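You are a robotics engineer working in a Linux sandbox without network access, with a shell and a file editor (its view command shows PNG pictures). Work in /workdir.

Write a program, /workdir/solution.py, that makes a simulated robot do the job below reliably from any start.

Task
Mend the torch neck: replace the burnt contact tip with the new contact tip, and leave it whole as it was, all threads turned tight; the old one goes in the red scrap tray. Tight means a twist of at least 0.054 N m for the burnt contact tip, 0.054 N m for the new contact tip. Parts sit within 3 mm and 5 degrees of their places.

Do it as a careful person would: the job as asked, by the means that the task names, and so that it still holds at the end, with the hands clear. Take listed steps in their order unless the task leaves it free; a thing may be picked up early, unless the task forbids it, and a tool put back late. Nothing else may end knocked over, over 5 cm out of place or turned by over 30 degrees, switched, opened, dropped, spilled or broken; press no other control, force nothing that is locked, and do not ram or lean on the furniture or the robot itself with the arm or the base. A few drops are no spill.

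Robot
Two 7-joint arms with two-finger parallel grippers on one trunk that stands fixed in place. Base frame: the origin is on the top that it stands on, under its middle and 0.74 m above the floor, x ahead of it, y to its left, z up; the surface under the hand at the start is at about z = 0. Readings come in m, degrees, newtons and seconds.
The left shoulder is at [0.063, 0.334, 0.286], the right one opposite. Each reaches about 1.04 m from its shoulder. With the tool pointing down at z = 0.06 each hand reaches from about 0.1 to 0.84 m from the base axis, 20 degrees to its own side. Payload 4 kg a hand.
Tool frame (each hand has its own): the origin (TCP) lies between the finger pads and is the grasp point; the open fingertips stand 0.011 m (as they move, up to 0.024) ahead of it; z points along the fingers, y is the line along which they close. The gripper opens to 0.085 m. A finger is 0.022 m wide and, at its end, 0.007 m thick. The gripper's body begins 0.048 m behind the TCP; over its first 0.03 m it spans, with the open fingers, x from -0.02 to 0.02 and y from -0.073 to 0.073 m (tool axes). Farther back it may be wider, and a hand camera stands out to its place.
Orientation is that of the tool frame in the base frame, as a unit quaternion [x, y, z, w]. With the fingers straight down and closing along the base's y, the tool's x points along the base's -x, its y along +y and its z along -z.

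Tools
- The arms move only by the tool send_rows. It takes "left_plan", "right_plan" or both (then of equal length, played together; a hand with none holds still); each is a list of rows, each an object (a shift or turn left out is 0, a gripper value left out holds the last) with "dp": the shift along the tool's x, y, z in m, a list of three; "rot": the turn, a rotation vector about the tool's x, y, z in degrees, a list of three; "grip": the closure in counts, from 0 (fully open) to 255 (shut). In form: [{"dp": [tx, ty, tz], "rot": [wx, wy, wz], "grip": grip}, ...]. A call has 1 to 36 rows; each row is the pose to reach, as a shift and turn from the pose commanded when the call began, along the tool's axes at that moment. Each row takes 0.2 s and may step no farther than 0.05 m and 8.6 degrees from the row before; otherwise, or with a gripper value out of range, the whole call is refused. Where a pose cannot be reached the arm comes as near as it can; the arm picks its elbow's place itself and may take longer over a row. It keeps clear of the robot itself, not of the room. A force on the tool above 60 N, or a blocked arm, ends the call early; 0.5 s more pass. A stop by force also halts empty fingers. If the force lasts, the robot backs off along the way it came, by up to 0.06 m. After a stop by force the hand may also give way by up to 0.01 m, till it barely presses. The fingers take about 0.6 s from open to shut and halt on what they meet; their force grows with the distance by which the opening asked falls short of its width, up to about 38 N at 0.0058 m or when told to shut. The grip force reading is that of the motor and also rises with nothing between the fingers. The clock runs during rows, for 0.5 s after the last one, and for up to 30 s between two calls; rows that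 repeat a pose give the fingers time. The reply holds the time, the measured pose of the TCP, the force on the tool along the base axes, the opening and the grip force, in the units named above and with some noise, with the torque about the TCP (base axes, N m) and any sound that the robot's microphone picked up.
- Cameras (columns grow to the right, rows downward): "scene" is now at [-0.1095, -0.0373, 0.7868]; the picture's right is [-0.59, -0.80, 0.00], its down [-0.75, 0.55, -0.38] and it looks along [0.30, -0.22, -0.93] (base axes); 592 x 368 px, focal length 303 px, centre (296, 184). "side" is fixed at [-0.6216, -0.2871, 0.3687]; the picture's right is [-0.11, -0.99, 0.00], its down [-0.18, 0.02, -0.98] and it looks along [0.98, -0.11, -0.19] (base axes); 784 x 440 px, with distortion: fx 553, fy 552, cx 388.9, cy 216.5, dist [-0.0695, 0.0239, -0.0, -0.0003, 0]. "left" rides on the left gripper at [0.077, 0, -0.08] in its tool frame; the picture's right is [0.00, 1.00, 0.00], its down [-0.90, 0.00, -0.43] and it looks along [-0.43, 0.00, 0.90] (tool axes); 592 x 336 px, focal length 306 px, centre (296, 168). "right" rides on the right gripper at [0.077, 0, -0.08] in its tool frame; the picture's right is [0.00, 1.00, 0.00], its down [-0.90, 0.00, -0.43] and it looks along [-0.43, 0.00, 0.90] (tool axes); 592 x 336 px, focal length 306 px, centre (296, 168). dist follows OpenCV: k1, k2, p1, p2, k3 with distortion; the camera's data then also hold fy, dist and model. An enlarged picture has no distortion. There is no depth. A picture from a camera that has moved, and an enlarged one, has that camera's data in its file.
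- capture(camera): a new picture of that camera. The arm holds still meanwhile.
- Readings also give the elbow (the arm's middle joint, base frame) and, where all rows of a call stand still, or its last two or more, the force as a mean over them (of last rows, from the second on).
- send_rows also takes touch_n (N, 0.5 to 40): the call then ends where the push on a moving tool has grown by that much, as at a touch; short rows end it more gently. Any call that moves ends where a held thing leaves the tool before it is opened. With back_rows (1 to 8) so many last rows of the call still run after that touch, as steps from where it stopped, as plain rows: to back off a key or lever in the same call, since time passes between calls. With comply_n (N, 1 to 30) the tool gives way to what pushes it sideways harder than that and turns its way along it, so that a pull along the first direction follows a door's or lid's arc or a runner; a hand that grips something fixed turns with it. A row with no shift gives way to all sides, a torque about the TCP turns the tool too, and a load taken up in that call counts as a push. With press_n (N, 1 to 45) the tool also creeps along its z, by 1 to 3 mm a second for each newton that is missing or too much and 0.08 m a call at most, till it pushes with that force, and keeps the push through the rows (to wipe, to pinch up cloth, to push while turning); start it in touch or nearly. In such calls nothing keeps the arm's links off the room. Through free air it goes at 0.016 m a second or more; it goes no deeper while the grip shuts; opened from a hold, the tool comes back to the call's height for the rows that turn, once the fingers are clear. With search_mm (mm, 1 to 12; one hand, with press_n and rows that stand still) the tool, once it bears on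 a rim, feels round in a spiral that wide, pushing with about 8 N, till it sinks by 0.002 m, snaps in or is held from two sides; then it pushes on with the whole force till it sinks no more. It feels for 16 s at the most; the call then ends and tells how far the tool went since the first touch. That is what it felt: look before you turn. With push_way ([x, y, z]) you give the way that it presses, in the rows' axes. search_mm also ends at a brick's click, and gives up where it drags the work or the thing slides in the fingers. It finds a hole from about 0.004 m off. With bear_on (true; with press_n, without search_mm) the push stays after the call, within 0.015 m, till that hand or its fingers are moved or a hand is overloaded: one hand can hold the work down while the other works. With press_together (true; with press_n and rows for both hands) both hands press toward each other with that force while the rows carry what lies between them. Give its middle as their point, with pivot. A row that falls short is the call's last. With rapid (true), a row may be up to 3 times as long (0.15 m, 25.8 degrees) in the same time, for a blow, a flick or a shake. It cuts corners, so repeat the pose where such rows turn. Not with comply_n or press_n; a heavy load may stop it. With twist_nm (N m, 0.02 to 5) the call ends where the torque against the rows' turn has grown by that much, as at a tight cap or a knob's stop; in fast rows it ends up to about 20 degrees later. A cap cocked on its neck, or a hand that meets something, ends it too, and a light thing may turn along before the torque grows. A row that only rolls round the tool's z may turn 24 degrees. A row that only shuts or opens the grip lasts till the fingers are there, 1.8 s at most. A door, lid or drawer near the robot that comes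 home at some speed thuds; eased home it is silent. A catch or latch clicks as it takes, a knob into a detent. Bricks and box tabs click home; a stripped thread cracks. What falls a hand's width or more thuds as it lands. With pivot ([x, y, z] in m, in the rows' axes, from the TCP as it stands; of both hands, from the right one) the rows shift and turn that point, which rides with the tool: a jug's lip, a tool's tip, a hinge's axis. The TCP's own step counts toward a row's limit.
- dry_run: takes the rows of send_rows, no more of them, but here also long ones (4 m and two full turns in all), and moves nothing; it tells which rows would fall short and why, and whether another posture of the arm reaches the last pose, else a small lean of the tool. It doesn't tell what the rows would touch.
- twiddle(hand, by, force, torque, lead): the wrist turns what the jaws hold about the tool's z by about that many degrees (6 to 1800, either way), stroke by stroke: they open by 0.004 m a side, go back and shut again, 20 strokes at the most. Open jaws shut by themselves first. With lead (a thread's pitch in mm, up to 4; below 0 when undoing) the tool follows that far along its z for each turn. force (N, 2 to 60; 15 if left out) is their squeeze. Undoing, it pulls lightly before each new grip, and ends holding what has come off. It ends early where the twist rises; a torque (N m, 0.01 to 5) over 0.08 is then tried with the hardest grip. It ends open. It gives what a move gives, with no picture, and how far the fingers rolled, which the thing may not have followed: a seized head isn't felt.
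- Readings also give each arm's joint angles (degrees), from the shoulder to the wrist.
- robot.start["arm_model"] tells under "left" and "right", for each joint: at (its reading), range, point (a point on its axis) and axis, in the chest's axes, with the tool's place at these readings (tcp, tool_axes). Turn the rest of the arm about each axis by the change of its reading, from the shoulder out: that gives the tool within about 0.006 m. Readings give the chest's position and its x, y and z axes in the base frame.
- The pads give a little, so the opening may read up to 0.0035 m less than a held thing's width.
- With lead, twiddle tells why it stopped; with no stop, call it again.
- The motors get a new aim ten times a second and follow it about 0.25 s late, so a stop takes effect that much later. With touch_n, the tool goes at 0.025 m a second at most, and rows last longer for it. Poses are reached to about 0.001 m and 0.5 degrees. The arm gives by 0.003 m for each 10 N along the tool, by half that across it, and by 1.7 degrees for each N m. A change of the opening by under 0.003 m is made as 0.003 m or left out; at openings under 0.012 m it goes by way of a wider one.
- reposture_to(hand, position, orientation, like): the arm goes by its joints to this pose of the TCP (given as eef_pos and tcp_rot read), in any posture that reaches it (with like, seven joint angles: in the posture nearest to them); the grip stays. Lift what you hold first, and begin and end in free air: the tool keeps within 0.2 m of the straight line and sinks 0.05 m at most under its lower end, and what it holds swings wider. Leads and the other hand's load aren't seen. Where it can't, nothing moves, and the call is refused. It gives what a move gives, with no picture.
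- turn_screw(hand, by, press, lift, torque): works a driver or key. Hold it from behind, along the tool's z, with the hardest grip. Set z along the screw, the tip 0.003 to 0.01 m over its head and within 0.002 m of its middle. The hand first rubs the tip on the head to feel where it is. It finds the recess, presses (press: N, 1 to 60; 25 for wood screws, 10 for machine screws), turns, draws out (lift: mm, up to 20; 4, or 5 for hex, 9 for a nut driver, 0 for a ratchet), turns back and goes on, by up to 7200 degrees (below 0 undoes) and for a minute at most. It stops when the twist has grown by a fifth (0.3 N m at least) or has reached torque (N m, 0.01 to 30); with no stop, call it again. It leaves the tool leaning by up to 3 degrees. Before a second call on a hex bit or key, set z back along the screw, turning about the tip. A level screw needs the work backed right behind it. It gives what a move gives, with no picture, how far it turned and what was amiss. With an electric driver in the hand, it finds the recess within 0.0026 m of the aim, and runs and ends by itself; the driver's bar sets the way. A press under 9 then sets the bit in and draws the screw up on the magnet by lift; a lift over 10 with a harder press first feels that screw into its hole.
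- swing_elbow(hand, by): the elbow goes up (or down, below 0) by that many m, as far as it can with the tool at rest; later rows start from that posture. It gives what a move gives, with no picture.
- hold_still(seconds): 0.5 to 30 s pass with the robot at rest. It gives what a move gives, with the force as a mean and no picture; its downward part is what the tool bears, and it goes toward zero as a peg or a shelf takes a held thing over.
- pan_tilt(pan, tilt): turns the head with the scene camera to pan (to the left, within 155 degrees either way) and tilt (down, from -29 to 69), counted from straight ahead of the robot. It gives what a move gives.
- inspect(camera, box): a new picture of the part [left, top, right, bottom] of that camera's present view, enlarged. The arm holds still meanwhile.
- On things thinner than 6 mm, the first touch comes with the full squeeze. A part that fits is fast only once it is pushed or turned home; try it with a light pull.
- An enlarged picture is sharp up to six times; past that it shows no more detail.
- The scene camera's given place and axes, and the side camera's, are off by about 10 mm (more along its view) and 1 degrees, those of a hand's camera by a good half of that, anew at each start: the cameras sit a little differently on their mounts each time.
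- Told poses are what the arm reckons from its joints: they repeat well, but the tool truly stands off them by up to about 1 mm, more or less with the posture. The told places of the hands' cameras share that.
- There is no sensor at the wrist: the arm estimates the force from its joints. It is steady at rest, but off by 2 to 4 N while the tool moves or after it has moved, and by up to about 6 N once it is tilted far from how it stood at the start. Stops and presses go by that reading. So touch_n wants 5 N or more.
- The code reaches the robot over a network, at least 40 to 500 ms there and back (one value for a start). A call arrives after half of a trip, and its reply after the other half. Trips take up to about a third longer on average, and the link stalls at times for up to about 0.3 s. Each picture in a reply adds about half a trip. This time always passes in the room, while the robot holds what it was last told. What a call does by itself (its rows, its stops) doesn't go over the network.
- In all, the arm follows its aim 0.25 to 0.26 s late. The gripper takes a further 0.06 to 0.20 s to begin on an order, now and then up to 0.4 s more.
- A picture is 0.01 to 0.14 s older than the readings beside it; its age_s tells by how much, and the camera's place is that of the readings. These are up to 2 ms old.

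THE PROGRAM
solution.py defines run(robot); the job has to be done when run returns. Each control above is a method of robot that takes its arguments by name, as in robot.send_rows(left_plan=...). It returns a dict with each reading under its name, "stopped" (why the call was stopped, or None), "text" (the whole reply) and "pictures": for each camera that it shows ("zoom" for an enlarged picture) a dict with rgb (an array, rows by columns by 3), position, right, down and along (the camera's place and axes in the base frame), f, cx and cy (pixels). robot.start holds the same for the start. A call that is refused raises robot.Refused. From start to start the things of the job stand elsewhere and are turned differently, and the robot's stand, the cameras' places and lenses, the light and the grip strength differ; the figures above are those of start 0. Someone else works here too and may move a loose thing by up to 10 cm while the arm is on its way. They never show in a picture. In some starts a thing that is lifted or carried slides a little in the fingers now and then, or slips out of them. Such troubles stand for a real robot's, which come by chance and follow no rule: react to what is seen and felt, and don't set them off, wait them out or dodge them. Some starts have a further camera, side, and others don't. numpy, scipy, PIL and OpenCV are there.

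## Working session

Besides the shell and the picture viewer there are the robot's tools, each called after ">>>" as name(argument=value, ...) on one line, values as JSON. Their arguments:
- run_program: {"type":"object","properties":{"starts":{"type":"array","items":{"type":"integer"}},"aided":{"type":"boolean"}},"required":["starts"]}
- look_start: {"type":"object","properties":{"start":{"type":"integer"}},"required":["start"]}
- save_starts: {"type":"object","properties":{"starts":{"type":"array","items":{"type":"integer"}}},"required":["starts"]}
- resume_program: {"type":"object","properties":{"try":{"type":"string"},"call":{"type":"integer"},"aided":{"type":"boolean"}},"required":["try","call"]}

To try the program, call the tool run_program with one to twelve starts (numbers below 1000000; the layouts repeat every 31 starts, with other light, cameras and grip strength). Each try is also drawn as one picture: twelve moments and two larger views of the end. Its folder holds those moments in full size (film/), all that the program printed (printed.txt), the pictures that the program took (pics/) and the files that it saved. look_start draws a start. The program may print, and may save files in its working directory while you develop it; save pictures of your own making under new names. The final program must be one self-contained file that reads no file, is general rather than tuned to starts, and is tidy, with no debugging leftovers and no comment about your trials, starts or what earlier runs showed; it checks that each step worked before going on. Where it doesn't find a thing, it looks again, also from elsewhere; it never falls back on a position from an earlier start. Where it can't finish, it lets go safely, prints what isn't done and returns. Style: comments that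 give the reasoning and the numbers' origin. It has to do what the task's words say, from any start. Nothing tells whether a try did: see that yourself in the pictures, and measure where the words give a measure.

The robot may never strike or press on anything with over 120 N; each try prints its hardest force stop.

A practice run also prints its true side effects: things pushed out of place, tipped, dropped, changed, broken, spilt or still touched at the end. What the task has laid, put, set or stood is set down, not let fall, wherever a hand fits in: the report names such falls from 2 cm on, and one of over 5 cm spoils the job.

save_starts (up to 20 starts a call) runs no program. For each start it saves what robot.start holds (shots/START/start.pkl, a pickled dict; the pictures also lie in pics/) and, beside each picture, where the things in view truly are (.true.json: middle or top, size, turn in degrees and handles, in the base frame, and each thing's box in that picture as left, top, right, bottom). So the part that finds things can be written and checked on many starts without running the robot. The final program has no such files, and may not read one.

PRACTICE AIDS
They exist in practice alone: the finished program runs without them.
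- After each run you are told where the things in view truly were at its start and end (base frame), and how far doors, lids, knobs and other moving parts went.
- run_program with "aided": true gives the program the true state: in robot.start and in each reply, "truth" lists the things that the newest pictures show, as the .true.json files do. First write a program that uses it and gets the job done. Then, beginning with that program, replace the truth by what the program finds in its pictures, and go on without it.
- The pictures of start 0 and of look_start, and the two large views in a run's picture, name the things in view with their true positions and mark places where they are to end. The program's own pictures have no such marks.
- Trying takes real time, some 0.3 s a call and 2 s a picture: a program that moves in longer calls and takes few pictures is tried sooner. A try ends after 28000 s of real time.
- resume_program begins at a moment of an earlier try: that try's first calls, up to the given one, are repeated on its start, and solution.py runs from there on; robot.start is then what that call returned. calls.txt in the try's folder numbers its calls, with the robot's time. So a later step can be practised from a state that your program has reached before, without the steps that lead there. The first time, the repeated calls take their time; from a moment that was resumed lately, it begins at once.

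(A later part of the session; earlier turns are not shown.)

```bash
cd /workdir && cat src/c_view.py src/d_find.py
```

```text
# ---------------------------------------------------------------- pictures

PLAIN_TINT = (0.18, 0.3)     # the bench's colour ratios in white light


def ramp(value, zero, one):
    return np.clip((value - zero) / (one - zero), 0, 1)


def colour_logs(rgb):
    """Logs of brightness, red over green and green over blue. Shade leaves the last two alone."""
    logs = np.log(rgb + 8)
    return logs.mean(2), logs[..., 0] - logs[..., 1], logs[..., 1] - logs[..., 2]


def bench_tint(picture):
    """The bench's two colour ratios as this camera shows them: the commonest yellowish colour."""
    _, red, yellow = colour_logs(cv2.GaussianBlur(picture['rgb'].astype(np.float32), (0, 0), 1.5))
    tan = (red > 0.03) & (red < 0.45) & (yellow > 0.16)
    return np.array([np.median(red[tan]), np.median(yellow[tan])]) if tan.mean() > 0.03 else None


class View:
    """A picture with its camera. Colours are judged against the bench's, which takes out the colour cast."""

    def __init__(self, picture, tint, position=None):
        self.rgb = cv2.GaussianBlur(picture['rgb'].astype(np.float32), (0, 0), 0.8)
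        self.size = np.array(self.rgb.shape[1::-1])
        self.f, self.centre = picture['f'], np.array([picture['cx'], picture['cy']])
        self.position = np.array(picture['position'] if position is None else position, float)
        self.axes = Rotation.from_matrix(np.column_stack([picture[k] for k in ('right', 'down', 'along')])).as_matrix()
        self.screens, self.maps = [], {}
        light, red, yellow = colour_logs(self.rgb)
        tint = PLAIN_TINT if tint is None else tint
        self.red, self.yellow = red - tint[0], yellow - tint[1]
        self.wood = ramp(np.hypot(self.red, self.yellow), 0.15, 0.08)
        self.light = light - np.median(light[self.wood > 0.5] if self.wood.mean() > 0.02 else light)

    def remounted(self, error):
        """The same picture from a camera that is shifted (m) and turned (rad) in its own axes."""
        other = copy.copy(self)
        other.position = self.position + self.axes @ error[:3]
        other.axes = self.axes @ Rotation.from_rotvec(error[3:]).as_matrix()
        return other

    def project(self, points):
        local = (points - self.position) @ self.axes
        return self.centre + self.f * local[..., :2] / np.maximum(local[..., 2:], 1e-3)

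    def on_level(self, pixels, height):
        flat = (pixels - self.centre) / self.f
        rays = flat @ self.axes[:, :2].T + self.axes[:, 2]
        return self.position + rays * (height - self.position[2]) / np.minimum(rays[..., 2:], -1e-3)

    def scale(self, point):
        """Pixels per metre at this point."""
        return self.f / np.linalg.norm(point - self.position)

    def window(self, point, radius):
        """The box of pixels round a point, of the picture's shape, and no smaller than a sixth of it."""
        half = self.size / 2 * np.clip(2 * radius * self.scale(point) / self.size[1], 1 / 6, 1)
        middle = np.clip(self.project(point), half, self.size - half)
        return [int(round(edge)) for edge in (*(middle - half), *(middle + half))]

    def shows(self, points):
        pixels = self.project(points)
        return ((pixels > 1) & (pixels < self.size - 1)).all(-1) & ~hidden(points, self.position, self.screens)

    def open_sight(self):
        """Which pixels look down to the bench's level past the screens. A border of zeros surrounds it."""
        grid = np.stack(np.meshgrid(*[np.arange(2, n, 4) for n in self.size]), -1)
        clear = np.uint8(~hidden(self.on_level(grid, 0.0), self.position, self.screens))
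        return np.pad(cv2.resize(clear, tuple(self.size), interpolation=cv2.INTER_NEAREST), 1)

    def votes(self, look, points, blur):
        """For each point, +1 to -1 for having the look or not, and whether this view has a say."""
        u, v = np.moveaxis(np.clip(self.project(points) + 1, 0, self.size + 1).astype(int), -1, 0)
        seen = self.open_sight[v, u]
        return np.pad(2 * self.map(look, blur) - 1, 1)[v, u] * seen, seen

    def map(self, look, blur=0):
        """How much each pixel has this look, from 0 to about 1."""
        if (look, blur) not in self.maps:
            self.maps[look, blur] = (cv2.GaussianBlur(self.map(look), (0, 0), blur) if blur
                                     else self.classify(look).astype(np.float32))
        return self.maps[look, blur]

    def classify(self, look):
        """Against the wood's ratios (0, 0; grain +-0.04), grey lies at (-0.18, -0.29), teal at
        (-0.5, -0.35), the tray's red at (0.75, -0.2) and copper near (0.4, 0.15)."""
        light, red, yellow, wood = self.light, self.red, self.yellow, self.wood
        grey = ramp(np.hypot(red + 0.18, yellow + 0.29), 0.17, 0.10)
        return {
            'wood': lambda: wood,
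            'not wood': lambda: 1 - wood,
            'teal': lambda: ramp(red, -0.30, -0.40),
            'red': lambda: ramp(red - yellow, 0.45, 0.70) * ramp(yellow, 0.05, -0.05),
            'not red': lambda: 1 - self.map('red'),
            'near teal': lambda: cv2.dilate(self.map('teal', 1), np.ones([int(0.06 * self.scale(np.zeros(3)))] * 2)),
            'copper': lambda: ramp(red, 0.08, 0.28) * ramp(yellow, -0.12, -0.02),
            'red over green': lambda: (self.rgb[..., 0] - self.rgb[..., 1]) / 100,
            'green over blue': lambda: (self.rgb[..., 1] - self.rgb[..., 2]) / 100,
            'burnt': lambda: ramp(light, -0.4, -0.9) * ramp(red, 0.55, 0.35) * ramp(red, -0.35, -0.2),
            'steel': lambda: ramp(light, -0.5, -0.9),
            'black': lambda: ramp(light, -0.7, -1.1),
            'pale': lambda: grey * ramp(light, -0.7, -0.4),
            'bright': lambda: np.exp(light),
            'dim': lambda: -np.exp(light),
        }[look]()

    def sample(self, look, pixels):
        """The map's values there; NaN outside the picture. Pixel centres lie at half numbers."""
        flat = (pixels.reshape(-1, 2) - 0.5).T[::-1]
        values = map_coordinates(self.map(look), flat, order=1, cval=np.nan)
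        return values.reshape(pixels.shape[:-1])

    def blobs(self, look, height, least, most):
        """Patches of this look whose area (m2) lies in the range: their points on a level at that height."""
        count, labels, stats, middles = cv2.connectedComponentsWithStats(
            np.uint8(self.map(look, 1) > 0.5) * self.open_sight[1:-1, 1:-1])
        found = []
        for i in range(1, count):
            point = self.on_level(middles[i] + 0.5, height)
            if least < stats[i, cv2.CC_STAT_AREA] / self.scale(point) ** 2 < most:
                found.append(point)
        return found


def match(views, template, poses, blur):
    """How well a standing thing fits at each pose (x, y, yaw), from -1 to 1.

    The template lists points of the thing with the look that they should have. Points that no
    view shows count as nothing, so a half hidden thing is still found."""
    cos, sin = np.cos(np.radians(poses[:, 2:])), np.sin(np.radians(poses[:, 2:]))
    total = np.zeros(len(poses))
    for points, look in template:
        x, y, z = points.T
        there = np.stack([poses[:, :1] + cos * x - sin * y, poses[:, 1:2] + sin * x + cos * y, z + 0 * cos], -1)
        votes, voters = 0, 0
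        for view in views:
            pixels = max(1, round(blur * view.scale(np.append(poses[:, :2].mean(0), 0))))
            vote, seen = view.votes(look, there, pixels)
            votes, voters = votes + vote, voters + seen
        total += (votes / np.maximum(voters, 1)).mean(1)
    return total / len(template)


def search(views, template, poses, step, yaw_step, rounds=3):
    """The best of these poses, refined on ever finer grids, and its score."""
    around = np.stack(np.meshgrid(*[np.arange(-2, 3)] * 3), -1).reshape(-1, 3)
    for _ in range(rounds + 1):
        margin = max(0.7 * step, 0.003)
        scores = np.concatenate([match(views, template(margin), batch, 0.6 * margin)
                                 for batch in np.array_split(poses, len(poses) // 4000 + 1)])
        best = poses[np.argmax(scores)]
        step, yaw_step = step / 2, yaw_step / 2
        poses = best + around * [step, step, yaw_step]
    return best, scores.max()


def pose_grid(middle, reach, step, yaws):
    offsets = np.arange(-reach, reach + step / 2, step)
    return np.stack(np.meshgrid(middle[0] + offsets, middle[1] + offsets, yaws), -1).reshape(-1, 3)


def hull_sides(pixels):
    """The convex outline of these pixels: corner indices, and each side's outward normal."""
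    corners = cv2.convexHull(pixels.astype(np.float32), returnPoints=False)[:, 0]
    sides = np.roll(pixels[corners], -1, 0) - pixels[corners]
    lengths = np.linalg.norm(sides, axis=1) + 1e-9
    normals = sides[:, ::-1] * [1, -1] / lengths[:, None]
    return corners, lengths, normals * np.sign(((pixels[corners] - pixels.mean(0)) * normals).sum())


def outline_samples(view, groups):
    """Points along the visible outlines, each as a blend of two of its piece's points.

    Groups are (look, convex pieces), listed from back to front; the pieces of a group make one
    silhouette, and a group without a look only hides what is behind it."""
    pieces = [(rank, look, points) for rank, (look, group) in enumerate(groups) for points in group]
    pixels = [view.project(points) for _, _, points in pieces]
    hulls = [hull_sides(p) for p in pixels]
    first = np.cumsum([0] + [len(p) for p in pixels])
    for i, (rank, look, points) in enumerate(pieces):
        if look is None:
            continue
        corners, lengths, normals = hulls[i]
        run = np.append(0, np.cumsum(lengths))
        count = int(np.clip(run[-1] / 4, 12, 90))
        along = (np.arange(count) + 0.5) * run[-1] / count
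        side = np.searchsorted(run, along) - 1
        share = ((along - run[side]) / lengths[side])[:, None]
        a, b = corners[side], np.roll(corners, -1)[side]
        spots = (1 - share) * pixels[i][a] + share * pixels[i][b]
        keep = view.shows((1 - share) * points[a] + share * points[b])
        for j, (other_rank, _, _) in enumerate(pieces):
            if j != i and other_rank >= rank:
                other_corners, _, other_normals = hulls[j]
                outside = (spots @ other_normals.T - (pixels[j][other_corners] * other_normals).sum(1)).max(1)
                keep &= outside > (0.3 if other_rank == rank else 2.5)
        if keep.any():
            yield look, spots[keep], normals[side][keep], first[i] + a[keep], first[i] + b[keep], share[keep]


def edge_offsets(view, look, spots, normals, reach):
    """How far out along each normal the look falls off most steeply (pixels); NaN where it doesn't."""
    steps = np.arange(-np.ceil(reach), np.ceil(reach) + 0.1, 0.5)
    line = spots[:, None] + steps[:, None] * normals[:, None]
    span = normals[:, None] * np.clip(reach / 6, 1, 3)
    drop = np.nan_to_num(view.sample(look, line - span) - view.sample(look, line + span))
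    best = np.argmax(drop * np.exp(-0.5 * (steps / reach) ** 2), 1).clip(1, len(steps) - 2)
    before, peak, after = (drop[np.arange(len(spots)), best + k] for k in (-1, 0, 1))
    fine = np.clip(0.25 * (before - after) / np.minimum(before - 2 * peak + after, -1e-6), -0.5, 0.5)
    return np.where((peak > 0.08) & (peak > 0.95 * np.maximum(before, after)), steps[best] + fine, np.nan)


def fit_outlines(scene, guess, spread, reaches):
    """Fits numbers to pictures by the outlines that they predict.

    scene(numbers) gives the views and the groups of pieces. The numbers are held to the guess by
    its spread. Edges are sought within each of the reaches (m) in turn. Returns the numbers and the
    share of the visible outline that lies on an edge."""
    guess, spread = np.array(guess, float), np.array(spread, float)
    numbers, support = guess.copy(), 0.0

    def stacked(values):
        views, groups = scene(values)
        points = np.vstack([piece for _, group in groups for piece in group])
        return [view.project(points) for view in views], points.mean(0)

    for reach in reaches:
        views, groups = scene(numbers)
        pixels, middle = stacked(numbers)
        nudged = [stacked(numbers + 0.01 * step)[0] for step in np.diag(spread)]
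        offsets, slopes = [], []
        for k, view in enumerate(views):
            scale = view.scale(middle)
            rates = np.stack([(moved[k] - pixels[k]) * 100 for moved in nudged], -1)
            for look, spots, normals, a, b, share in outline_samples(view, groups):
                offsets.append(edge_offsets(view, look, spots, normals, max(2.5, reach * scale)) / scale)
                blend = (1 - share[..., None]) * rates[a] + share[..., None] * rates[b]
                slopes.append((blend * normals[..., None]).sum(1) / scale)
        if not offsets:
            return numbers, 0.0
        offsets, slopes = np.concatenate(offsets), np.vstack(slopes)
        found = ~np.isnan(offsets)
        offsets, slopes, step = offsets[found], slopes[found], np.zeros(len(guess))
        for _ in range(6):
            # Cauchy weights drop stray edges. Neighbouring samples err alike, so four count as one.
            weights = 1 / ((reach / 4) ** 2 + (offsets - slopes @ step) ** 2) / 4
            step = np.linalg.solve(slopes.T @ (slopes * weights[:, None]) + np.eye(len(guess)),
                                   slopes.T @ (weights * offsets) - (numbers - guess) / spread)
        numbers = numbers + step * spread
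        support = np.sum(np.abs(offsets - slopes @ step) < reach / 2) / max(len(found), 30)
    return numbers, support


# ---------------------------------------------------------------- finding things

def rectangle(half_x, half_y, height, step):
    """Points round a level rectangle."""
    points = Solid([0, 0, height], [half_x, half_y, 0]).skin(step)
    return points[(np.abs(points[:, :2]) > np.array([half_x, half_y]) - 1e-9).any(1)]


# Each template takes the margin by which its points keep off the thing's edges.

def clamp_template(margin):
    """The leaflet's drawings of the clamp fail on the wood round it."""
    return [(rectangle(PLATE[0] - margin - 0.002, PLATE[1] - margin - 0.002, PLATE[2], 0.012), 'black'),
            (rectangle(0.026 - margin, 0.02 - margin, 0.04, 0.012), 'teal'),
            (rectangle(PLATE[0] + 2 * margin, PLATE[1] + 2 * margin, 0.005, 0.012), 'wood')]


def tray_template(margin):
    return [(rectangle(TRAY_HALF[0] - margin, TRAY_HALF[1] - margin, TRAY_HEIGHT, 0.01), 'red'),
            (rectangle(TRAY_HALF[0] - margin, TRAY_HALF[1] - margin, 0.002, 0.01), 'red'),
            (rectangle(TRAY_HALF[0] + margin, TRAY_HALF[1] + margin, TRAY_HEIGHT, 0.01), 'not red')]


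def holder_template(margin):
    """The block is as tan as the bench; its hole and its two steel tabs give it away."""
    ends = np.array([[x, y, 1] for x in (1, -1) for y in (1, -1)])
    inset = min(margin, 0.005)
    return [(ring(0.005 - min(margin, 0.004), 0.016, n=6), 'black'),
            (np.vstack([ends * [x, 0.0115 - inset, 0.004] for x in (0.034, 0.047 - inset)]), 'not wood'),
            (np.vstack([ring(r, 0.016, n=8) for r in (0.006 + margin, 0.018)]), 'wood'),
            (np.vstack([ends * [0.04, 0.0115 + margin, 0.002], ends * [0.047 + margin, 0.005, 0.002]]), 'wood')]


def leaflet_template(margin):
    """Paper along the rim, wood outside the low edges, and teal drawings, which the floor hasn't."""
    def on_board(xs, ups):
        return np.array([[x, up, 0] for x in xs for up in ups]) @ BOARD_AXES.T
    across, sides = np.linspace(-0.19, 0.19, 12), np.array([1, -1])
    return [(np.vstack([on_board(across, [margin]), on_board(across[::2], [0.1, 0.2, BOARD_LENGTH - 0.02])]), 'not wood'),
            (on_board(sides * (BOARD_HALF - margin), np.linspace(0.02, 0.28, 8)), 'not wood'),
            (on_board(across, [-1.5 * margin]), 'wood'),
            (on_board(sides * (BOARD_HALF + margin), np.linspace(0.0, 0.1, 6)), 'wood'),
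            (on_board([-0.14, 0, 0.14], [0.06, 0.18]), 'near teal')]


def distinct(points, apart):
    kept = []
    for point in points:
        if all(np.linalg.norm(point[:2] - other[:2]) > apart for other in kept):
            kept.append(point)
    return kept


def best_match(views, template, seeds, reach, step, yaws, least):
    """The best pose near any of the seeds, or None if nothing there scores enough."""
    found = [search(views, template, pose_grid(seed, reach, step, yaws), step, yaws[1] - yaws[0])
             for seed in distinct(seeds, reach) if np.hypot(seed[0], seed[1]) < WORKING_RANGE]
    pose, score = max(found, key=lambda f: f[1], default=(None, -1))
    return pose if score > least else None


def find_clamp(views):
    seeds = [seed for view in views for seed in view.blobs('teal', 0.04, 3e-4, 8e-3)]
    return best_match(views, clamp_template, seeds, 0.024, 0.008, np.arange(0, 180, 15), 0.25)


def find_tray(views):
    seeds = [seed for view in views for seed in view.blobs('red', 0.015, 1.5e-3, 2.5e-2)]
    return best_match(views, tray_template, seeds, 0.05, 0.01, np.arange(0, 180, 15), 0.3)


def find_holder(views):
    seeds = [seed for view in views for seed in view.blobs('black', 0.016, 2e-5, 1.3e-4)]
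    seeds = np.array(distinct(seeds, 0.004)).reshape(-1, 3)
    seeds = seeds[match(views, holder_template(0.004)[::2], seeds * [1, 1, 0], 0.001) > 0.2] if len(seeds) else []
    return best_match(views, holder_template, seeds, 0.004, 0.004, np.arange(0, 180, 10), 0.3)


def find_leaflet(views, clamp):
    """It stands within reading range of the work, and faces it."""
    poses = pose_grid(clamp, 0.5, 0.025, np.arange(0, 360, 10))
    to_work = clamp[:2] - poses[:, :2]
    ahead = to_work[:, 0] * np.sin(np.radians(poses[:, 2])) - to_work[:, 1] * np.cos(np.radians(poses[:, 2]))
    pose, score = search(views, leaflet_template, poses[ahead > 0.04], 0.025, 10, rounds=4)
    return pose if score > 0.25 else None


def clamp_outlines(pose, look, nozzle_on):
    """The plate, its screw heads and the nozzle's dark mouth. The first, wide pass uses the black plate alone."""
    fine = look == 'dim'
    groups = [(look, [box(-PLATE[0], PLATE[0], -PLATE[1], PLATE[1], 0, PLATE[2])]),
              ('bright' if fine else None, [ring(0.0052, 0.0127, x, y, 16) for x, y in SCREWS]),
              (None, [box(-0.029, 0.029, -0.023, 0.023, 0.01, 0.05),
                      np.vstack([ring(0.016, 0.05), ring(0.016, 0.12), ring(0.011, 0.136)])])]
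    if fine and nozzle_on:
        groups.append((look, [NOZZLE_MOUTH + (NOZZLE_SEAT + NOZZLE.length / 2) * UP]))
    return [(look, [place(piece, pose) for piece in pieces]) for look, pieces in groups]


def fit_camera_and_clamp(views, clamp):
    """The hand camera's mounting error and the clamp's pose, from views with the hand turned different ways.

    The error turns with the hand and the clamp doesn't, which tells them apart."""
    numbers = np.append(np.zeros(6), clamp)
    spread = [0.004, 0.004, 0.008, 0.007, 0.007, 0.007, 0.01, 0.01, 3]
    for look, reaches in (('black', (0.02, 0.016, 0.012, 0.008, 0.004)), ('dim', (0.006, 0.004, 0.002, 0.001, 0.001))):
        numbers, support = fit_outlines(
            lambda x: ([view.remounted(x[:6]) for view in views], clamp_outlines(x[6:], look, True)),
            numbers, spread, reaches)
    return numbers[:6], numbers[6:], support


def fit_part(views, part, pose, shift, lean, reaches=(0.004, 0.002, 0.001, 0.0006)):
    """A part's pose near the given one, and its support. `shift` (m) and `lean` (degrees) are how far off it may be."""
    axes = any_frame(pose[1])

    def posed(numbers):
        return numbers[:3], unit(axes @ [numbers[3], numbers[4], 1])
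    numbers, support = fit_outlines(lambda x: (views, part.outline(posed(x), axes[:, 0])), [*pose[0], 0, 0],
                                    [*(np.ones(3) * shift), np.radians(lean), np.radians(lean)], reaches)
    return posed(numbers), support


def recognise(view, part, point, floor):
    """The pose of the part that shows round this point: on its side with any heading, or on its end."""
    pixel = view.project(point)
    guesses = [part.lying(view.on_level(pixel, floor + part.lying_height), heading, floor) for heading in range(0, 360, 24)]
    guesses += [part.standing(view.on_level(pixel, floor + share * part.length), floor) for share in (0.5, 1.0)]
    fits = [fit_part([view], part, guess, (0.006, 0.006, 0.002), 10, (0.006, 0.004, 0.002)) for guess in guesses]
    return fit_part([view], part, max(fits, key=lambda fit: fit[1])[0], (0.003, 0.003, 0.002), 5)
```

```bash
cd /workdir && cat src/e_arm.py src/f_hold.py src/g_bench.py
```

```text
# ---------------------------------------------------------------- reach, clearance and routes

class Chain:
    """One arm's joints. All methods work on many postures at once; angles are in radians."""

    def __init__(self, start, side):
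        model = start['arm_model'][side]
        origin, axes = np.array(start['chest position']), np.array(start['chest axes']).T
        self.zero, self.limits = np.radians(model['at']), np.radians(model['range'])
        self.ways = np.array([unit(axes @ way) for way in model['axis']])
        self.points = origin + np.array(model['point']) @ axes.T
        self.tcp = origin + axes @ model['tcp']
        self.tool = Rotation.from_matrix(axes @ np.array(model['tool_axes']).T).as_matrix()
        self.shoulder = np.append(self.points[0, :2], self.points[1, 2])
        self.upper_arm, self.forearm = np.linalg.norm(np.diff(self.points[1::2], axis=0), axis=1)
        foot = self.shoulder * [1, 1, 0]
        self.column = [Solid.rod(foot, self.shoulder, 0.048),
                       Solid.rod(self.shoulder - 0.08 * UP, self.shoulder + 0.06 * UP, 0.066)]

    def forward(self, joints):
        """TCP, tool axes, and a point and the direction of each joint's axis."""
        angles = np.atleast_2d(joints) - self.zero
        axes, shift = np.broadcast_to(np.eye(3), (len(angles), 3, 3)), 0
        points, ways = np.empty((2, len(angles), 7, 3))
        for i in range(7):
            points[:, i], ways[:, i] = axes @ self.points[i] + shift, axes @ self.ways[i]
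            axes = axes @ Rotation.from_rotvec(angles[:, i, None] * self.ways[i]).as_matrix()
            shift = points[:, i] - axes @ self.points[i]
        return axes @ self.tcp + shift, axes @ self.tool, points, ways

    def follow(self, joints, tcp, tool, steps=3, free_roll=False):
        """The least joint motion toward these tool poses, as the arm makes it, and what is still missing."""
        for step in range(steps + 1):
            now_tcp, now_tool, points, ways = self.forward(joints)
            twist = Rotation.from_matrix(tool @ now_tool.transpose(0, 2, 1)).as_rotvec()
            miss = np.hstack([tcp - now_tcp, WRIST_SETBACK * twist])
            if step == steps:
                return joints, np.linalg.norm(miss, axis=1)
            rates = np.concatenate([np.cross(ways, now_tcp[:, None] - points), WRIST_SETBACK * ways], axis=2)
            change = (rates @ np.linalg.solve(rates.transpose(0, 2, 1) @ rates + 1e-4 * np.eye(6), miss[..., None]))[..., 0]
            change *= np.minimum(1, 0.2 / (np.abs(change).max(1, keepdims=True) + 1e-9))
            stops = self.limits[:, 1] - 0.06 + 9 * free_roll * (np.arange(7) == 6)
            joints = np.clip(joints + change, np.where(self.limits[:, 0] > 0, self.limits[:, 0] + 0.06, -stops), stops)

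    def raised_elbow(self, tcp, tool):
        """Elbow and wrist with the elbow at its highest, and the slack (m) that the arm then has.

        The elbow's limit keeps the wrist 0.243 m from the shoulder, and the wrist bends 117 degrees."""
        wrist = tcp - WRIST_SETBACK * tool[..., 2]
        span = np.linalg.norm(wrist - self.shoulder, axis=-1, keepdims=True)
        out = (wrist - self.shoulder) / span
        rise = UP - out[..., 2:] * out
        along = (span ** 2 + self.upper_arm ** 2 - self.forearm ** 2) / (2 * span)
        aside = np.sqrt(np.maximum(self.upper_arm ** 2 - along ** 2, 0))
        elbow = self.shoulder + along * out + aside * rise / (np.linalg.norm(rise, axis=-1, keepdims=True) + 1e-9)
        bend = np.arccos(np.clip(((wrist - elbow) * tool[..., 2]).sum(-1) / self.forearm, -1, 1))
        slack = np.min([span[..., 0] - 0.26, self.upper_arm + self.forearm - 0.02 - span[..., 0],
                        0.2 * (np.radians(110) - bend)], axis=0)
        return elbow, wrist, slack

    def links_clearance(self, solids, elbow, wrist):
        """Upper arm and forearm are taken as rows of balls of 60 mm radius."""
        shares = np.linspace(0, 1, 6)[:, None, None]
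        balls = np.concatenate([elbow + 0.5 * shares * (self.shoulder - elbow), elbow + shares * (wrist - elbow)])
        return np.min([solid.distance(balls).min(0) for solid in solids], axis=0) - 0.06

    def solids(self, joints, opening):
        tcp, tool, points, _ = self.forward(joints)
        return [*self.column, Solid.rod(self.shoulder, points[0, 3], 0.056),
                Solid(points[0, 3], [0.062] * 3, rounding=0.062), Solid.rod(points[0, 3], points[0, 5], 0.054),
                *[solid.moved(tcp[0], tool[0]) for solid in HAND_BODY + finger_solids(opening)]]


@functools.cache
def hand_skins(opening):
    """Points on the hand's surface, piece by piece: dense on the fingers, which go into the tight places."""
    return ([solid.skin(0.004 if i % 5 < 2 else 0.01) for i, solid in enumerate(finger_solids(opening))]
            + [solid.grown(0.002).skin(0.016) for solid in HAND_BODY])


def clearance(solids, skins, tcp, tool, enough, overhead=1.0):
    """The least distance from the skins to the solids at each tool pose, counted up to `enough`."""
    middles = np.array([skin.mean(0) for skin in skins])
    radii = np.array([np.linalg.norm(skin - middle, axis=1).max() for skin, middle in zip(skins, middles)])
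    turned = tool.transpose(0, 2, 1)
    middles = tcp[:, None] + middles @ turned
    least = np.full(len(tcp), enough)
    for solid in solids:
        rough = solid.distance(middles)
        least = np.minimum(least, np.where(rough.min(1) < 0, rough.min(1) - 0.005, enough))
        for k in np.flatnonzero((rough - radii < least[:, None]).any(0)):
            near = np.flatnonzero((rough[:, k] - radii[k] < least) & (least > -0.005))
            if len(near):
                gaps = solid.distance(tcp[near, None] + skins[k] @ turned[near], overhead)
                least[near] = np.minimum(least[near], gaps.min(1))
    return least


def to_course(tcp, tool):
    """A pose as six numbers: TCP, the lean from straight down as a level rotation vector, and the yaw.

    Straight lines in these numbers can take the yaw the long way round, as the last joint's stop may need."""
    hinge = np.cross(-UP, tool[:, 2])
    lean = hinge / (np.linalg.norm(hinge) + 1e-12) * np.arccos(np.clip(-tool[2, 2], -1, 1))
    return np.array([*tcp, *lean[:2], np.radians(bearing(Rotation.from_rotvec(-lean).apply(tool[:, 0])))])


def from_course(course):
    lean = Rotation.from_rotvec(np.column_stack([course[:, 3:5], np.zeros(len(course))]))
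    return course[:, :3], (lean * Rotation.from_rotvec(course[:, 5:] * UP)).as_matrix() @ pointing_down(0)


def sweep(corners):
    """How far the hand's outermost parts travel on each leg: the wrist in a lean, the camera in a yaw."""
    legs = np.diff(corners, axis=0)
    return np.linalg.norm(legs[:, :3], axis=1) + 0.2 * np.hypot(legs[:, 3], legs[:, 4]) + 0.1 * np.abs(legs[:, 5])


def trace(corners, step):
    """Poses along a course, no farther apart than the step. The corners are among them."""
    return np.vstack([corners[:1]] + [np.linspace(a, b, int(np.ceil(length / step)) + 1)[1:]
                                      for a, b, length in zip(corners, corners[1:], sweep(corners))])


def detours(start, goal, count, spread, rng):
    """Courses from start to goal, with either way round for the yaw, over two random corners."""
    short = start[5] + wrapped(goal[5] - start[5])
    for i in range(count):
        end = np.append(goal[:5], short - (i % 2) * 2 * np.pi * np.sign(short - start[5]))
        size = spread * rng.random()
        height = max(start[2], end[2]) + size * rng.uniform(0, 0.25)
        corners = []
        for near, far in ((start, end), (end, start)):
            corner = near + (far - near) * rng.uniform(0, 0.5, 3)[[0, 0, 0, 1, 1, 2]] * (rng.random() < 0.7)
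            corner[:2] += size * rng.normal(0, 0.08, 2)
            corner[2] = rng.uniform(near[2], height) if rng.random() < 0.4 else height
            corner[3:5] = corner[3:5] * (1 - min(size, 1) * rng.random()) + size * rng.normal(0, 0.15, 2)
            corners.append(corner)
        yield np.array([start, end]) if i < 2 else np.array([start, *corners, end])


def routes(chain, solids, skins, joints, start, goal, keep_low):
    """Courses that the arm can follow from these joint angles without touching anything, best first."""
    rng = np.random.default_rng(0)
    start, goal = to_course(*start), to_course(*goal)
    for count, spread in ((2, 0), (60, 0.5), (160, 1.0), (300, 1.5)):
        courses = list(detours(start, goal, count, spread, rng))
        traces = [trace(course, 0.014) for course in courses]
        tcp, tool = from_course(np.vstack(traces))
        firsts = np.cumsum([0] + [len(t) for t in traces])
        slack = chain.raised_elbow(tcp, tool)[2]
        ranked = []
        for course, first, last in zip(courses, firsts, firsts[1:]):
            if slack[first:last].min() < min(0, slack[first], slack[last - 1]) - 0.005:
                continue
            gaps = clearance(solids + chain.column, skins, tcp[first:last], tool[first:last], 0.025)
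            # The wanted gap grows from what the two ends have to 25 mm, as the arm cuts its corners.
            steps = np.arange(len(gaps))
            wanted = np.minimum(0.025, np.minimum(gaps[0] + 0.003 * steps, gaps[-1] + 0.003 * steps[::-1]))
            lack = (wanted - gaps).max()
            if np.all(gaps > np.minimum(wanted - 0.001, 0.4 * wanted)) and (count > 2 or lack < 0.003):
                cost = sweep(course).sum() + 25 * lack + 2 * keep_low * course[:, 2].max()
                ranked.append((cost, first, last, course))
        ranked = sorted(ranked, key=lambda entry: entry[0])[:40]
        if not ranked:
            continue
        firsts, lasts = (np.array([entry[k] for entry in ranked]) for k in (1, 2))
        postures, good = np.tile(joints, (len(ranked), 1)), np.ones(len(ranked), bool)
        elbows_and_wrists = []
        for step in range((lasts - firsts).max()):
            at = np.minimum(firsts + step, lasts - 1)
            postures, miss = chain.follow(postures, tcp[at], tool[at], 2)
            good &= miss < 0.002
            elbows_and_wrists.append(chain.forward(postures)[2][:, 3::2])
        links = np.concatenate(elbows_and_wrists)
        gaps = chain.links_clearance(solids, links[:, 0], links[:, 1]).reshape(-1, len(ranked))
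        good &= gaps.min(0) > np.minimum(0.008, gaps[0] - 0.002)
        for i in np.flatnonzero(good):
            yield ranked[i][3], postures[i]


# ---------------------------------------------------------------- ways to hold a part

@dataclasses.dataclass(eq=False)
class Hold:
    """The tool's pose in a part's frame, with the opening before and after the jaws shut."""
    tcp: np.ndarray
    tool: np.ndarray
    opening: float
    width: float

    @property
    def slant(self):
        """Degrees between the fingers and the part's axis; 0 is straight from its upper end."""
        return angle_between(-self.tool[:, 2], UP)

    def at(self, middles, frames):
        """The tool's poses for a part at these places and with these axes."""
        return middles + frames @ self.tcp, frames @ self.tool


def shank_hold(part, slant, dip):
    """Pads on the shank, as low as the collar allows. Their lowest corner reaches `dip` past the axis."""
    cos, sin = np.cos(np.radians(slant)), np.sin(np.radians(slant))
    tool = frame([-sin, 0, -cos], np.array([cos, 0, -sin]))
    pad = Solid.spanning(-PAD_HALF_WIDTH, PAD_HALF_WIDTH, 0, 0, -PAD_LENGTH, 0).skin(0.0005) @ tool.T
    fingertip = np.array([-dip - pad[:, 0].min(), 0, 0])
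    # In the plane of the pads a collar is 7.5 mm wide to each side; they keep 2.5 mm above it.
    fingertip[2] = part.shank[0] + 0.0025 - pad[np.abs(pad[:, 0] + fingertip[0]) < 0.0075, 2].min()
    return Hold(fingertip - fingertip_lead(part.width) * tool[:, 2], tool, round(part.width + 0.014, 3), part.width)


def top_hold(part):
    return shank_hold(part, 0, PAD_HALF_WIDTH)


def slanted_holds(part):
    """Holds that take a lying part off the bench and stand it upright, with about half the turn at each end."""
    return [shank_hold(part, slant, part.width / 2 - 0.0011) for slant in (50, 54, 46, 58, 42, 62)]


def spun_frames(pose, step=15):
    """A turned part may be held from any side: all round if it is upright, else from near above."""
    if upright(pose):
        return np.array([frame(pose[1], level(spin)) for spin in range(0, 360, step)])
    return np.array([turn(pose[1], spin) @ frame(pose[1], UP) for spin in (0, 5, -5, 10, -10)])


def room(chain, solids, tcp, tool, openings, enough=0.012):
    """The least gap that hand and arm keep at each pose. Heights are known well and the hand comes down
    by feel, so a gap over something's top counts sixfold."""
    elbow, wrist, slack = chain.raised_elbow(tcp, tool)
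    least = np.minimum(np.minimum(0.5 * slack, chain.links_clearance(solids, elbow, wrist) - 0.005), enough)
    for opening in openings:
        alive = np.flatnonzero(least > -0.005)
        gaps = clearance(solids + chain.column, hand_skins(opening), tcp[alive], tool[alive], enough, 6.0)
        least[alive] = np.minimum(least[alive], gaps)
    return least


def free_grips(chain, solids, part, pose):
    """Grips that lift a lying part out of a tight place, best first, as (worth, tcp, tool, hold).

    Random grips are bred toward the most room. The pads may take any cylindrical stretch or the two
    end faces, a little off centre or askew, since shutting jaws draw the part into line."""
    rng, axes, found = np.random.default_rng(0), frame(pose[1], UP), []
    skin = np.vstack([solid.skin(0.003) for solid in part.solids])
    kinds = [(2 * radius, (low, high), 0) for low, high, radius in part.cylinders if 2 * radius > 0.009]
    kinds += [(part.length, (0, 0), 90)] if part.length < 0.06 else []
    for (width, (low, high), across), flip, spare in itertools.product(kinds, (0, 180), (0.004, 0.007)):
        opening = round(width + 2 * spare, 3)
        square = frame([-1, 0, 0], -UP) @ turn(UP, across + flip)
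        bearing_line = np.outer(np.linspace(low, high, 12) if not across else [-width / 2, width / 2], UP)
        # Genes: slant, lean and skew (degrees), and the fingertips' place in the part's frame.
        middle = [-part.lying_slope * (not across), 0, 0, -0.003, 0, (low + high) / 2]
        spread = np.array([8 if across else 22, 16, 8, 0.002, 0.004 if across else 0.001, 0.002 if across else 0.008])
        genes = middle + spread * rng.normal(size=(600, 6))
        for generation in range(5):
            tool = Rotation.from_euler('ZXY', genes[:, [1, 2, 0]], degrees=True).as_matrix() @ square

            def from_fingertips(points):
                return np.moveaxis((points - genes[:, None, 3:]) @ tool, -1, 0)
            x, y, z = from_fingertips(bearing_line)
            borne = ((np.abs(x) < PAD_HALF_WIDTH - 0.0015) & (z < -0.0015)).mean(1)
            x, y, z = from_fingertips(skin)
            swept = (np.abs(x) < PAD_HALF_WIDTH + 0.0015) & (z < 0.0015)
            valid = borne > 0.9 if across else borne * (high - low) >= min(0.005, 0.9 * (high - low))
            if not across:
                valid &= ~(swept & (np.hypot(skin[:, 0], skin[:, 1]) > width / 2 + 0.001)).any(1)
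            keep = np.flatnonzero(valid & (np.abs(genes[:, 2]) < 22))
            if not len(keep):
                break
            tcp = pose[0] + (genes[keep, 3:] - fingertip_lead(width) * tool[keep, :, 2]) @ axes.T
            gaps = np.minimum(room(chain, solids, tcp, axes @ tool[keep], (opening, width), 0.007),
                              opening / 2 - (np.abs(y) * swept).max(1)[keep])
            firmness = np.minimum(borne[keep] * (high - low), 0.012) if not across else 0.006
            worth = gaps + 0.15 * firmness - 3e-5 * np.abs(genes[keep, :3]) @ [0.3, 0.5, 1]
            order = np.argsort(-worth)[:10]
            best, best_tool = genes[keep[order[0]]], tool[keep[order[0]]]
            offspring = np.repeat(genes[keep[order]], 15, 0)
            genes = np.vstack([genes[keep[order]], offspring + 0.4 * 0.75 ** generation * spread * rng.normal(size=offspring.shape)])
        else:
            if gaps[order[0]] > 0.0005:
                held_tool = Rotation.from_euler('ZY', [best[1], best[0] * (not across)], degrees=True).as_matrix() @ square
                fingertips = best[3:] - held_tool[:, 1] * (best[3:] @ held_tool[:, 1])
                hold = Hold(fingertips - fingertip_lead(width) * held_tool[:, 2], held_tool, opening, width)
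                found.append((worth[order[0]], tcp[order[0]], axes @ best_tool, hold))
    return sorted(found, key=lambda grip: -grip[0])


# ---------------------------------------------------------------- what is known of the workplace

class Bench:
    def __init__(self):
        self.clamp = self.leaflet = self.holder = self.tray = None    # each (x, y, yaw)
        self.robot = POLE + HEAD
        self.wall = []
        self.parts = {}             # the pose of each part whose place is known
        self.last_seen = {}         # and where the others last were
        self.overviews = []
        self.spots = np.zeros((0, 3))

    def forget(self, part):
        """Takes a part's place as no longer known, and returns where it last was."""
        if part in self.parts:
            self.last_seen[part] = self.parts.pop(part)
        return self.last_seen.get(part)

    def solids(self, *without):
        solids = self.robot + self.wall
        for shape, pose in ((CLAMP + NECK, self.clamp), (LEAFLET, self.leaflet), (HOLDER, self.holder), (TRAY, self.tray)):
            if pose is not None:
                solids = solids + [solid.placed(pose) for solid in shape]
        for part, pose in self.parts.items():
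            if part not in without:
                solids = solids + part.solids_at(pose)
        return solids

    def gap_at(self, points, *without):
        return np.min([solid.distance(points) for solid in self.solids(*without)], axis=0)

    def standing_screens(self):
        """The tall things, behind which a part may be hidden."""
        screens = [solid.placed(self.clamp) for solid in CLAMP[1:4]]
        return screens + ([LEAFLET[0].placed(self.leaflet)] if self.leaflet is not None else [])

    def floor_at(self, point):
        """The height of what a part at this point would lie on."""
        bases = ((CLAMP[0], self.clamp), (HOLDER[0], self.holder), (TRAY[0], self.tray))
        return max([solid.centre[2] + solid.half[2] for solid, pose in bases
                    if pose is not None and solid.placed(pose).distance(point * [1, 1, 0]) < 0], default=0.0)

    def over_neck(self, pose):
        return np.linalg.norm(pose[0][:2] - self.clamp[:2]) < 0.02

    def in_tray(self, pose):
        return TRAY[0].placed(self.tray).distance(pose[0] * [1, 1, 0]) < -0.002

    def map_spots(self, columns):
        """Places on the bench where something may be set down: seen to be wood, and 6 cm from the bench's
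        edge, from other people's things and from whatever no picture shows."""
        grid = pose_grid(self.clamp, 0.5, 0.01, [0.0])
        known = np.min([self.gap_at(grid)] + [solid.distance(grid) for solid in columns], axis=0) < 0.02
        wood = np.max([view.votes('wood', grid, 1)[0] for view in self.overviews], axis=0) > 0.3
        side = int(np.sqrt(len(grid)))
        inland = distance_transform_edt(np.pad((known | wood).reshape(side, side), 1))[1:-1, 1:-1] * 0.01
        inland[::2], inland[:, ::2] = 0, 0
        self.spots = grid[wood & (inland.ravel() > 0.06)]

    def open_spots(self, gap, *without):
        return self.spots[self.gap_at(self.spots + 0.003 * UP, *without) > gap]

    def wall_off(self, arm_solids):
        """Behind the leaflet there may be a wall. Stay short of the leaflet's back, or of where the robot
        already was."""
        if self.leaflet is None:
            return
        back = level(self.clamp[2] + 90)
        back *= np.sign(back[:2] @ (self.leaflet[:2] - self.clamp[:2]))
        things = arm_solids + [solid.placed(self.leaflet) for solid in LEAFLET]
        farthest = max((solid.skin(0.05) @ back).max() for solid in things)
        self.wall = [Solid(back * (farthest + 0.5), [0.5, 2, 2], turn(UP, bearing(back)))]


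def best_turns(chain, solids, hold, pose, enough=0.02):
    """The tool's poses for a hold on a part at this pose, with the room that each has; roomiest first."""
    tcp, tool = hold.at(pose[0], spun_frames(pose, 10))
    gaps = room(chain, solids, tcp, tool, (hold.opening, hold.width), enough)
    if upright(pose):
        gaps = 0.7 * gaps + 0.3 * np.minimum(gaps, np.minimum(np.roll(gaps, 1), np.roll(gaps, -1)))
    return [(gaps[i], tcp[i], tool[i]) for i in np.argsort(-gaps.round(4), kind='stable')]


def staging_poses(chain, bench, part, holds, near):
    """Poses on the open bench from which one of these holds can take the part, best first.

    The part may roll a little when it is let go, so the neighbouring headings must do as well."""
    spots, headings = bench.open_spots(0.03, part), np.arange(0, 360, 15)
    lying = [part.lying((0, 0), heading) for heading in headings]
    middles = (spots[:, None] + lying[0][0] + np.zeros((len(headings), 1))).reshape(-1, 3)
    frames = np.tile([frame(axis, UP) for _, axis in lying], (len(spots), 1, 1))
    gaps = np.max([room(chain, bench.solids(part), *hold.at(middles, frames), [hold.opening], 0.025) for hold in holds], axis=0)
    gaps = gaps.reshape(len(spots), len(headings))
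    gaps = 0.5 * gaps + 0.5 * np.minimum(gaps, np.minimum(np.roll(gaps, 1, 1), np.roll(gaps, -1, 1)))
    way = np.linalg.norm(spots - near * [1, 1, 0], axis=1) + np.linalg.norm(spots[:, :2] - bench.clamp[:2], axis=1)
    worth = np.where(gaps > 0.004, gaps - 0.02 * way[:, None], -np.inf)
    for spot, heading in zip(*np.unravel_index(np.argsort(-worth, axis=None), worth.shape)):
        if np.isfinite(worth[spot, heading]):
            yield part.lying(spots[spot], headings[heading]), gaps[spot, heading]
```

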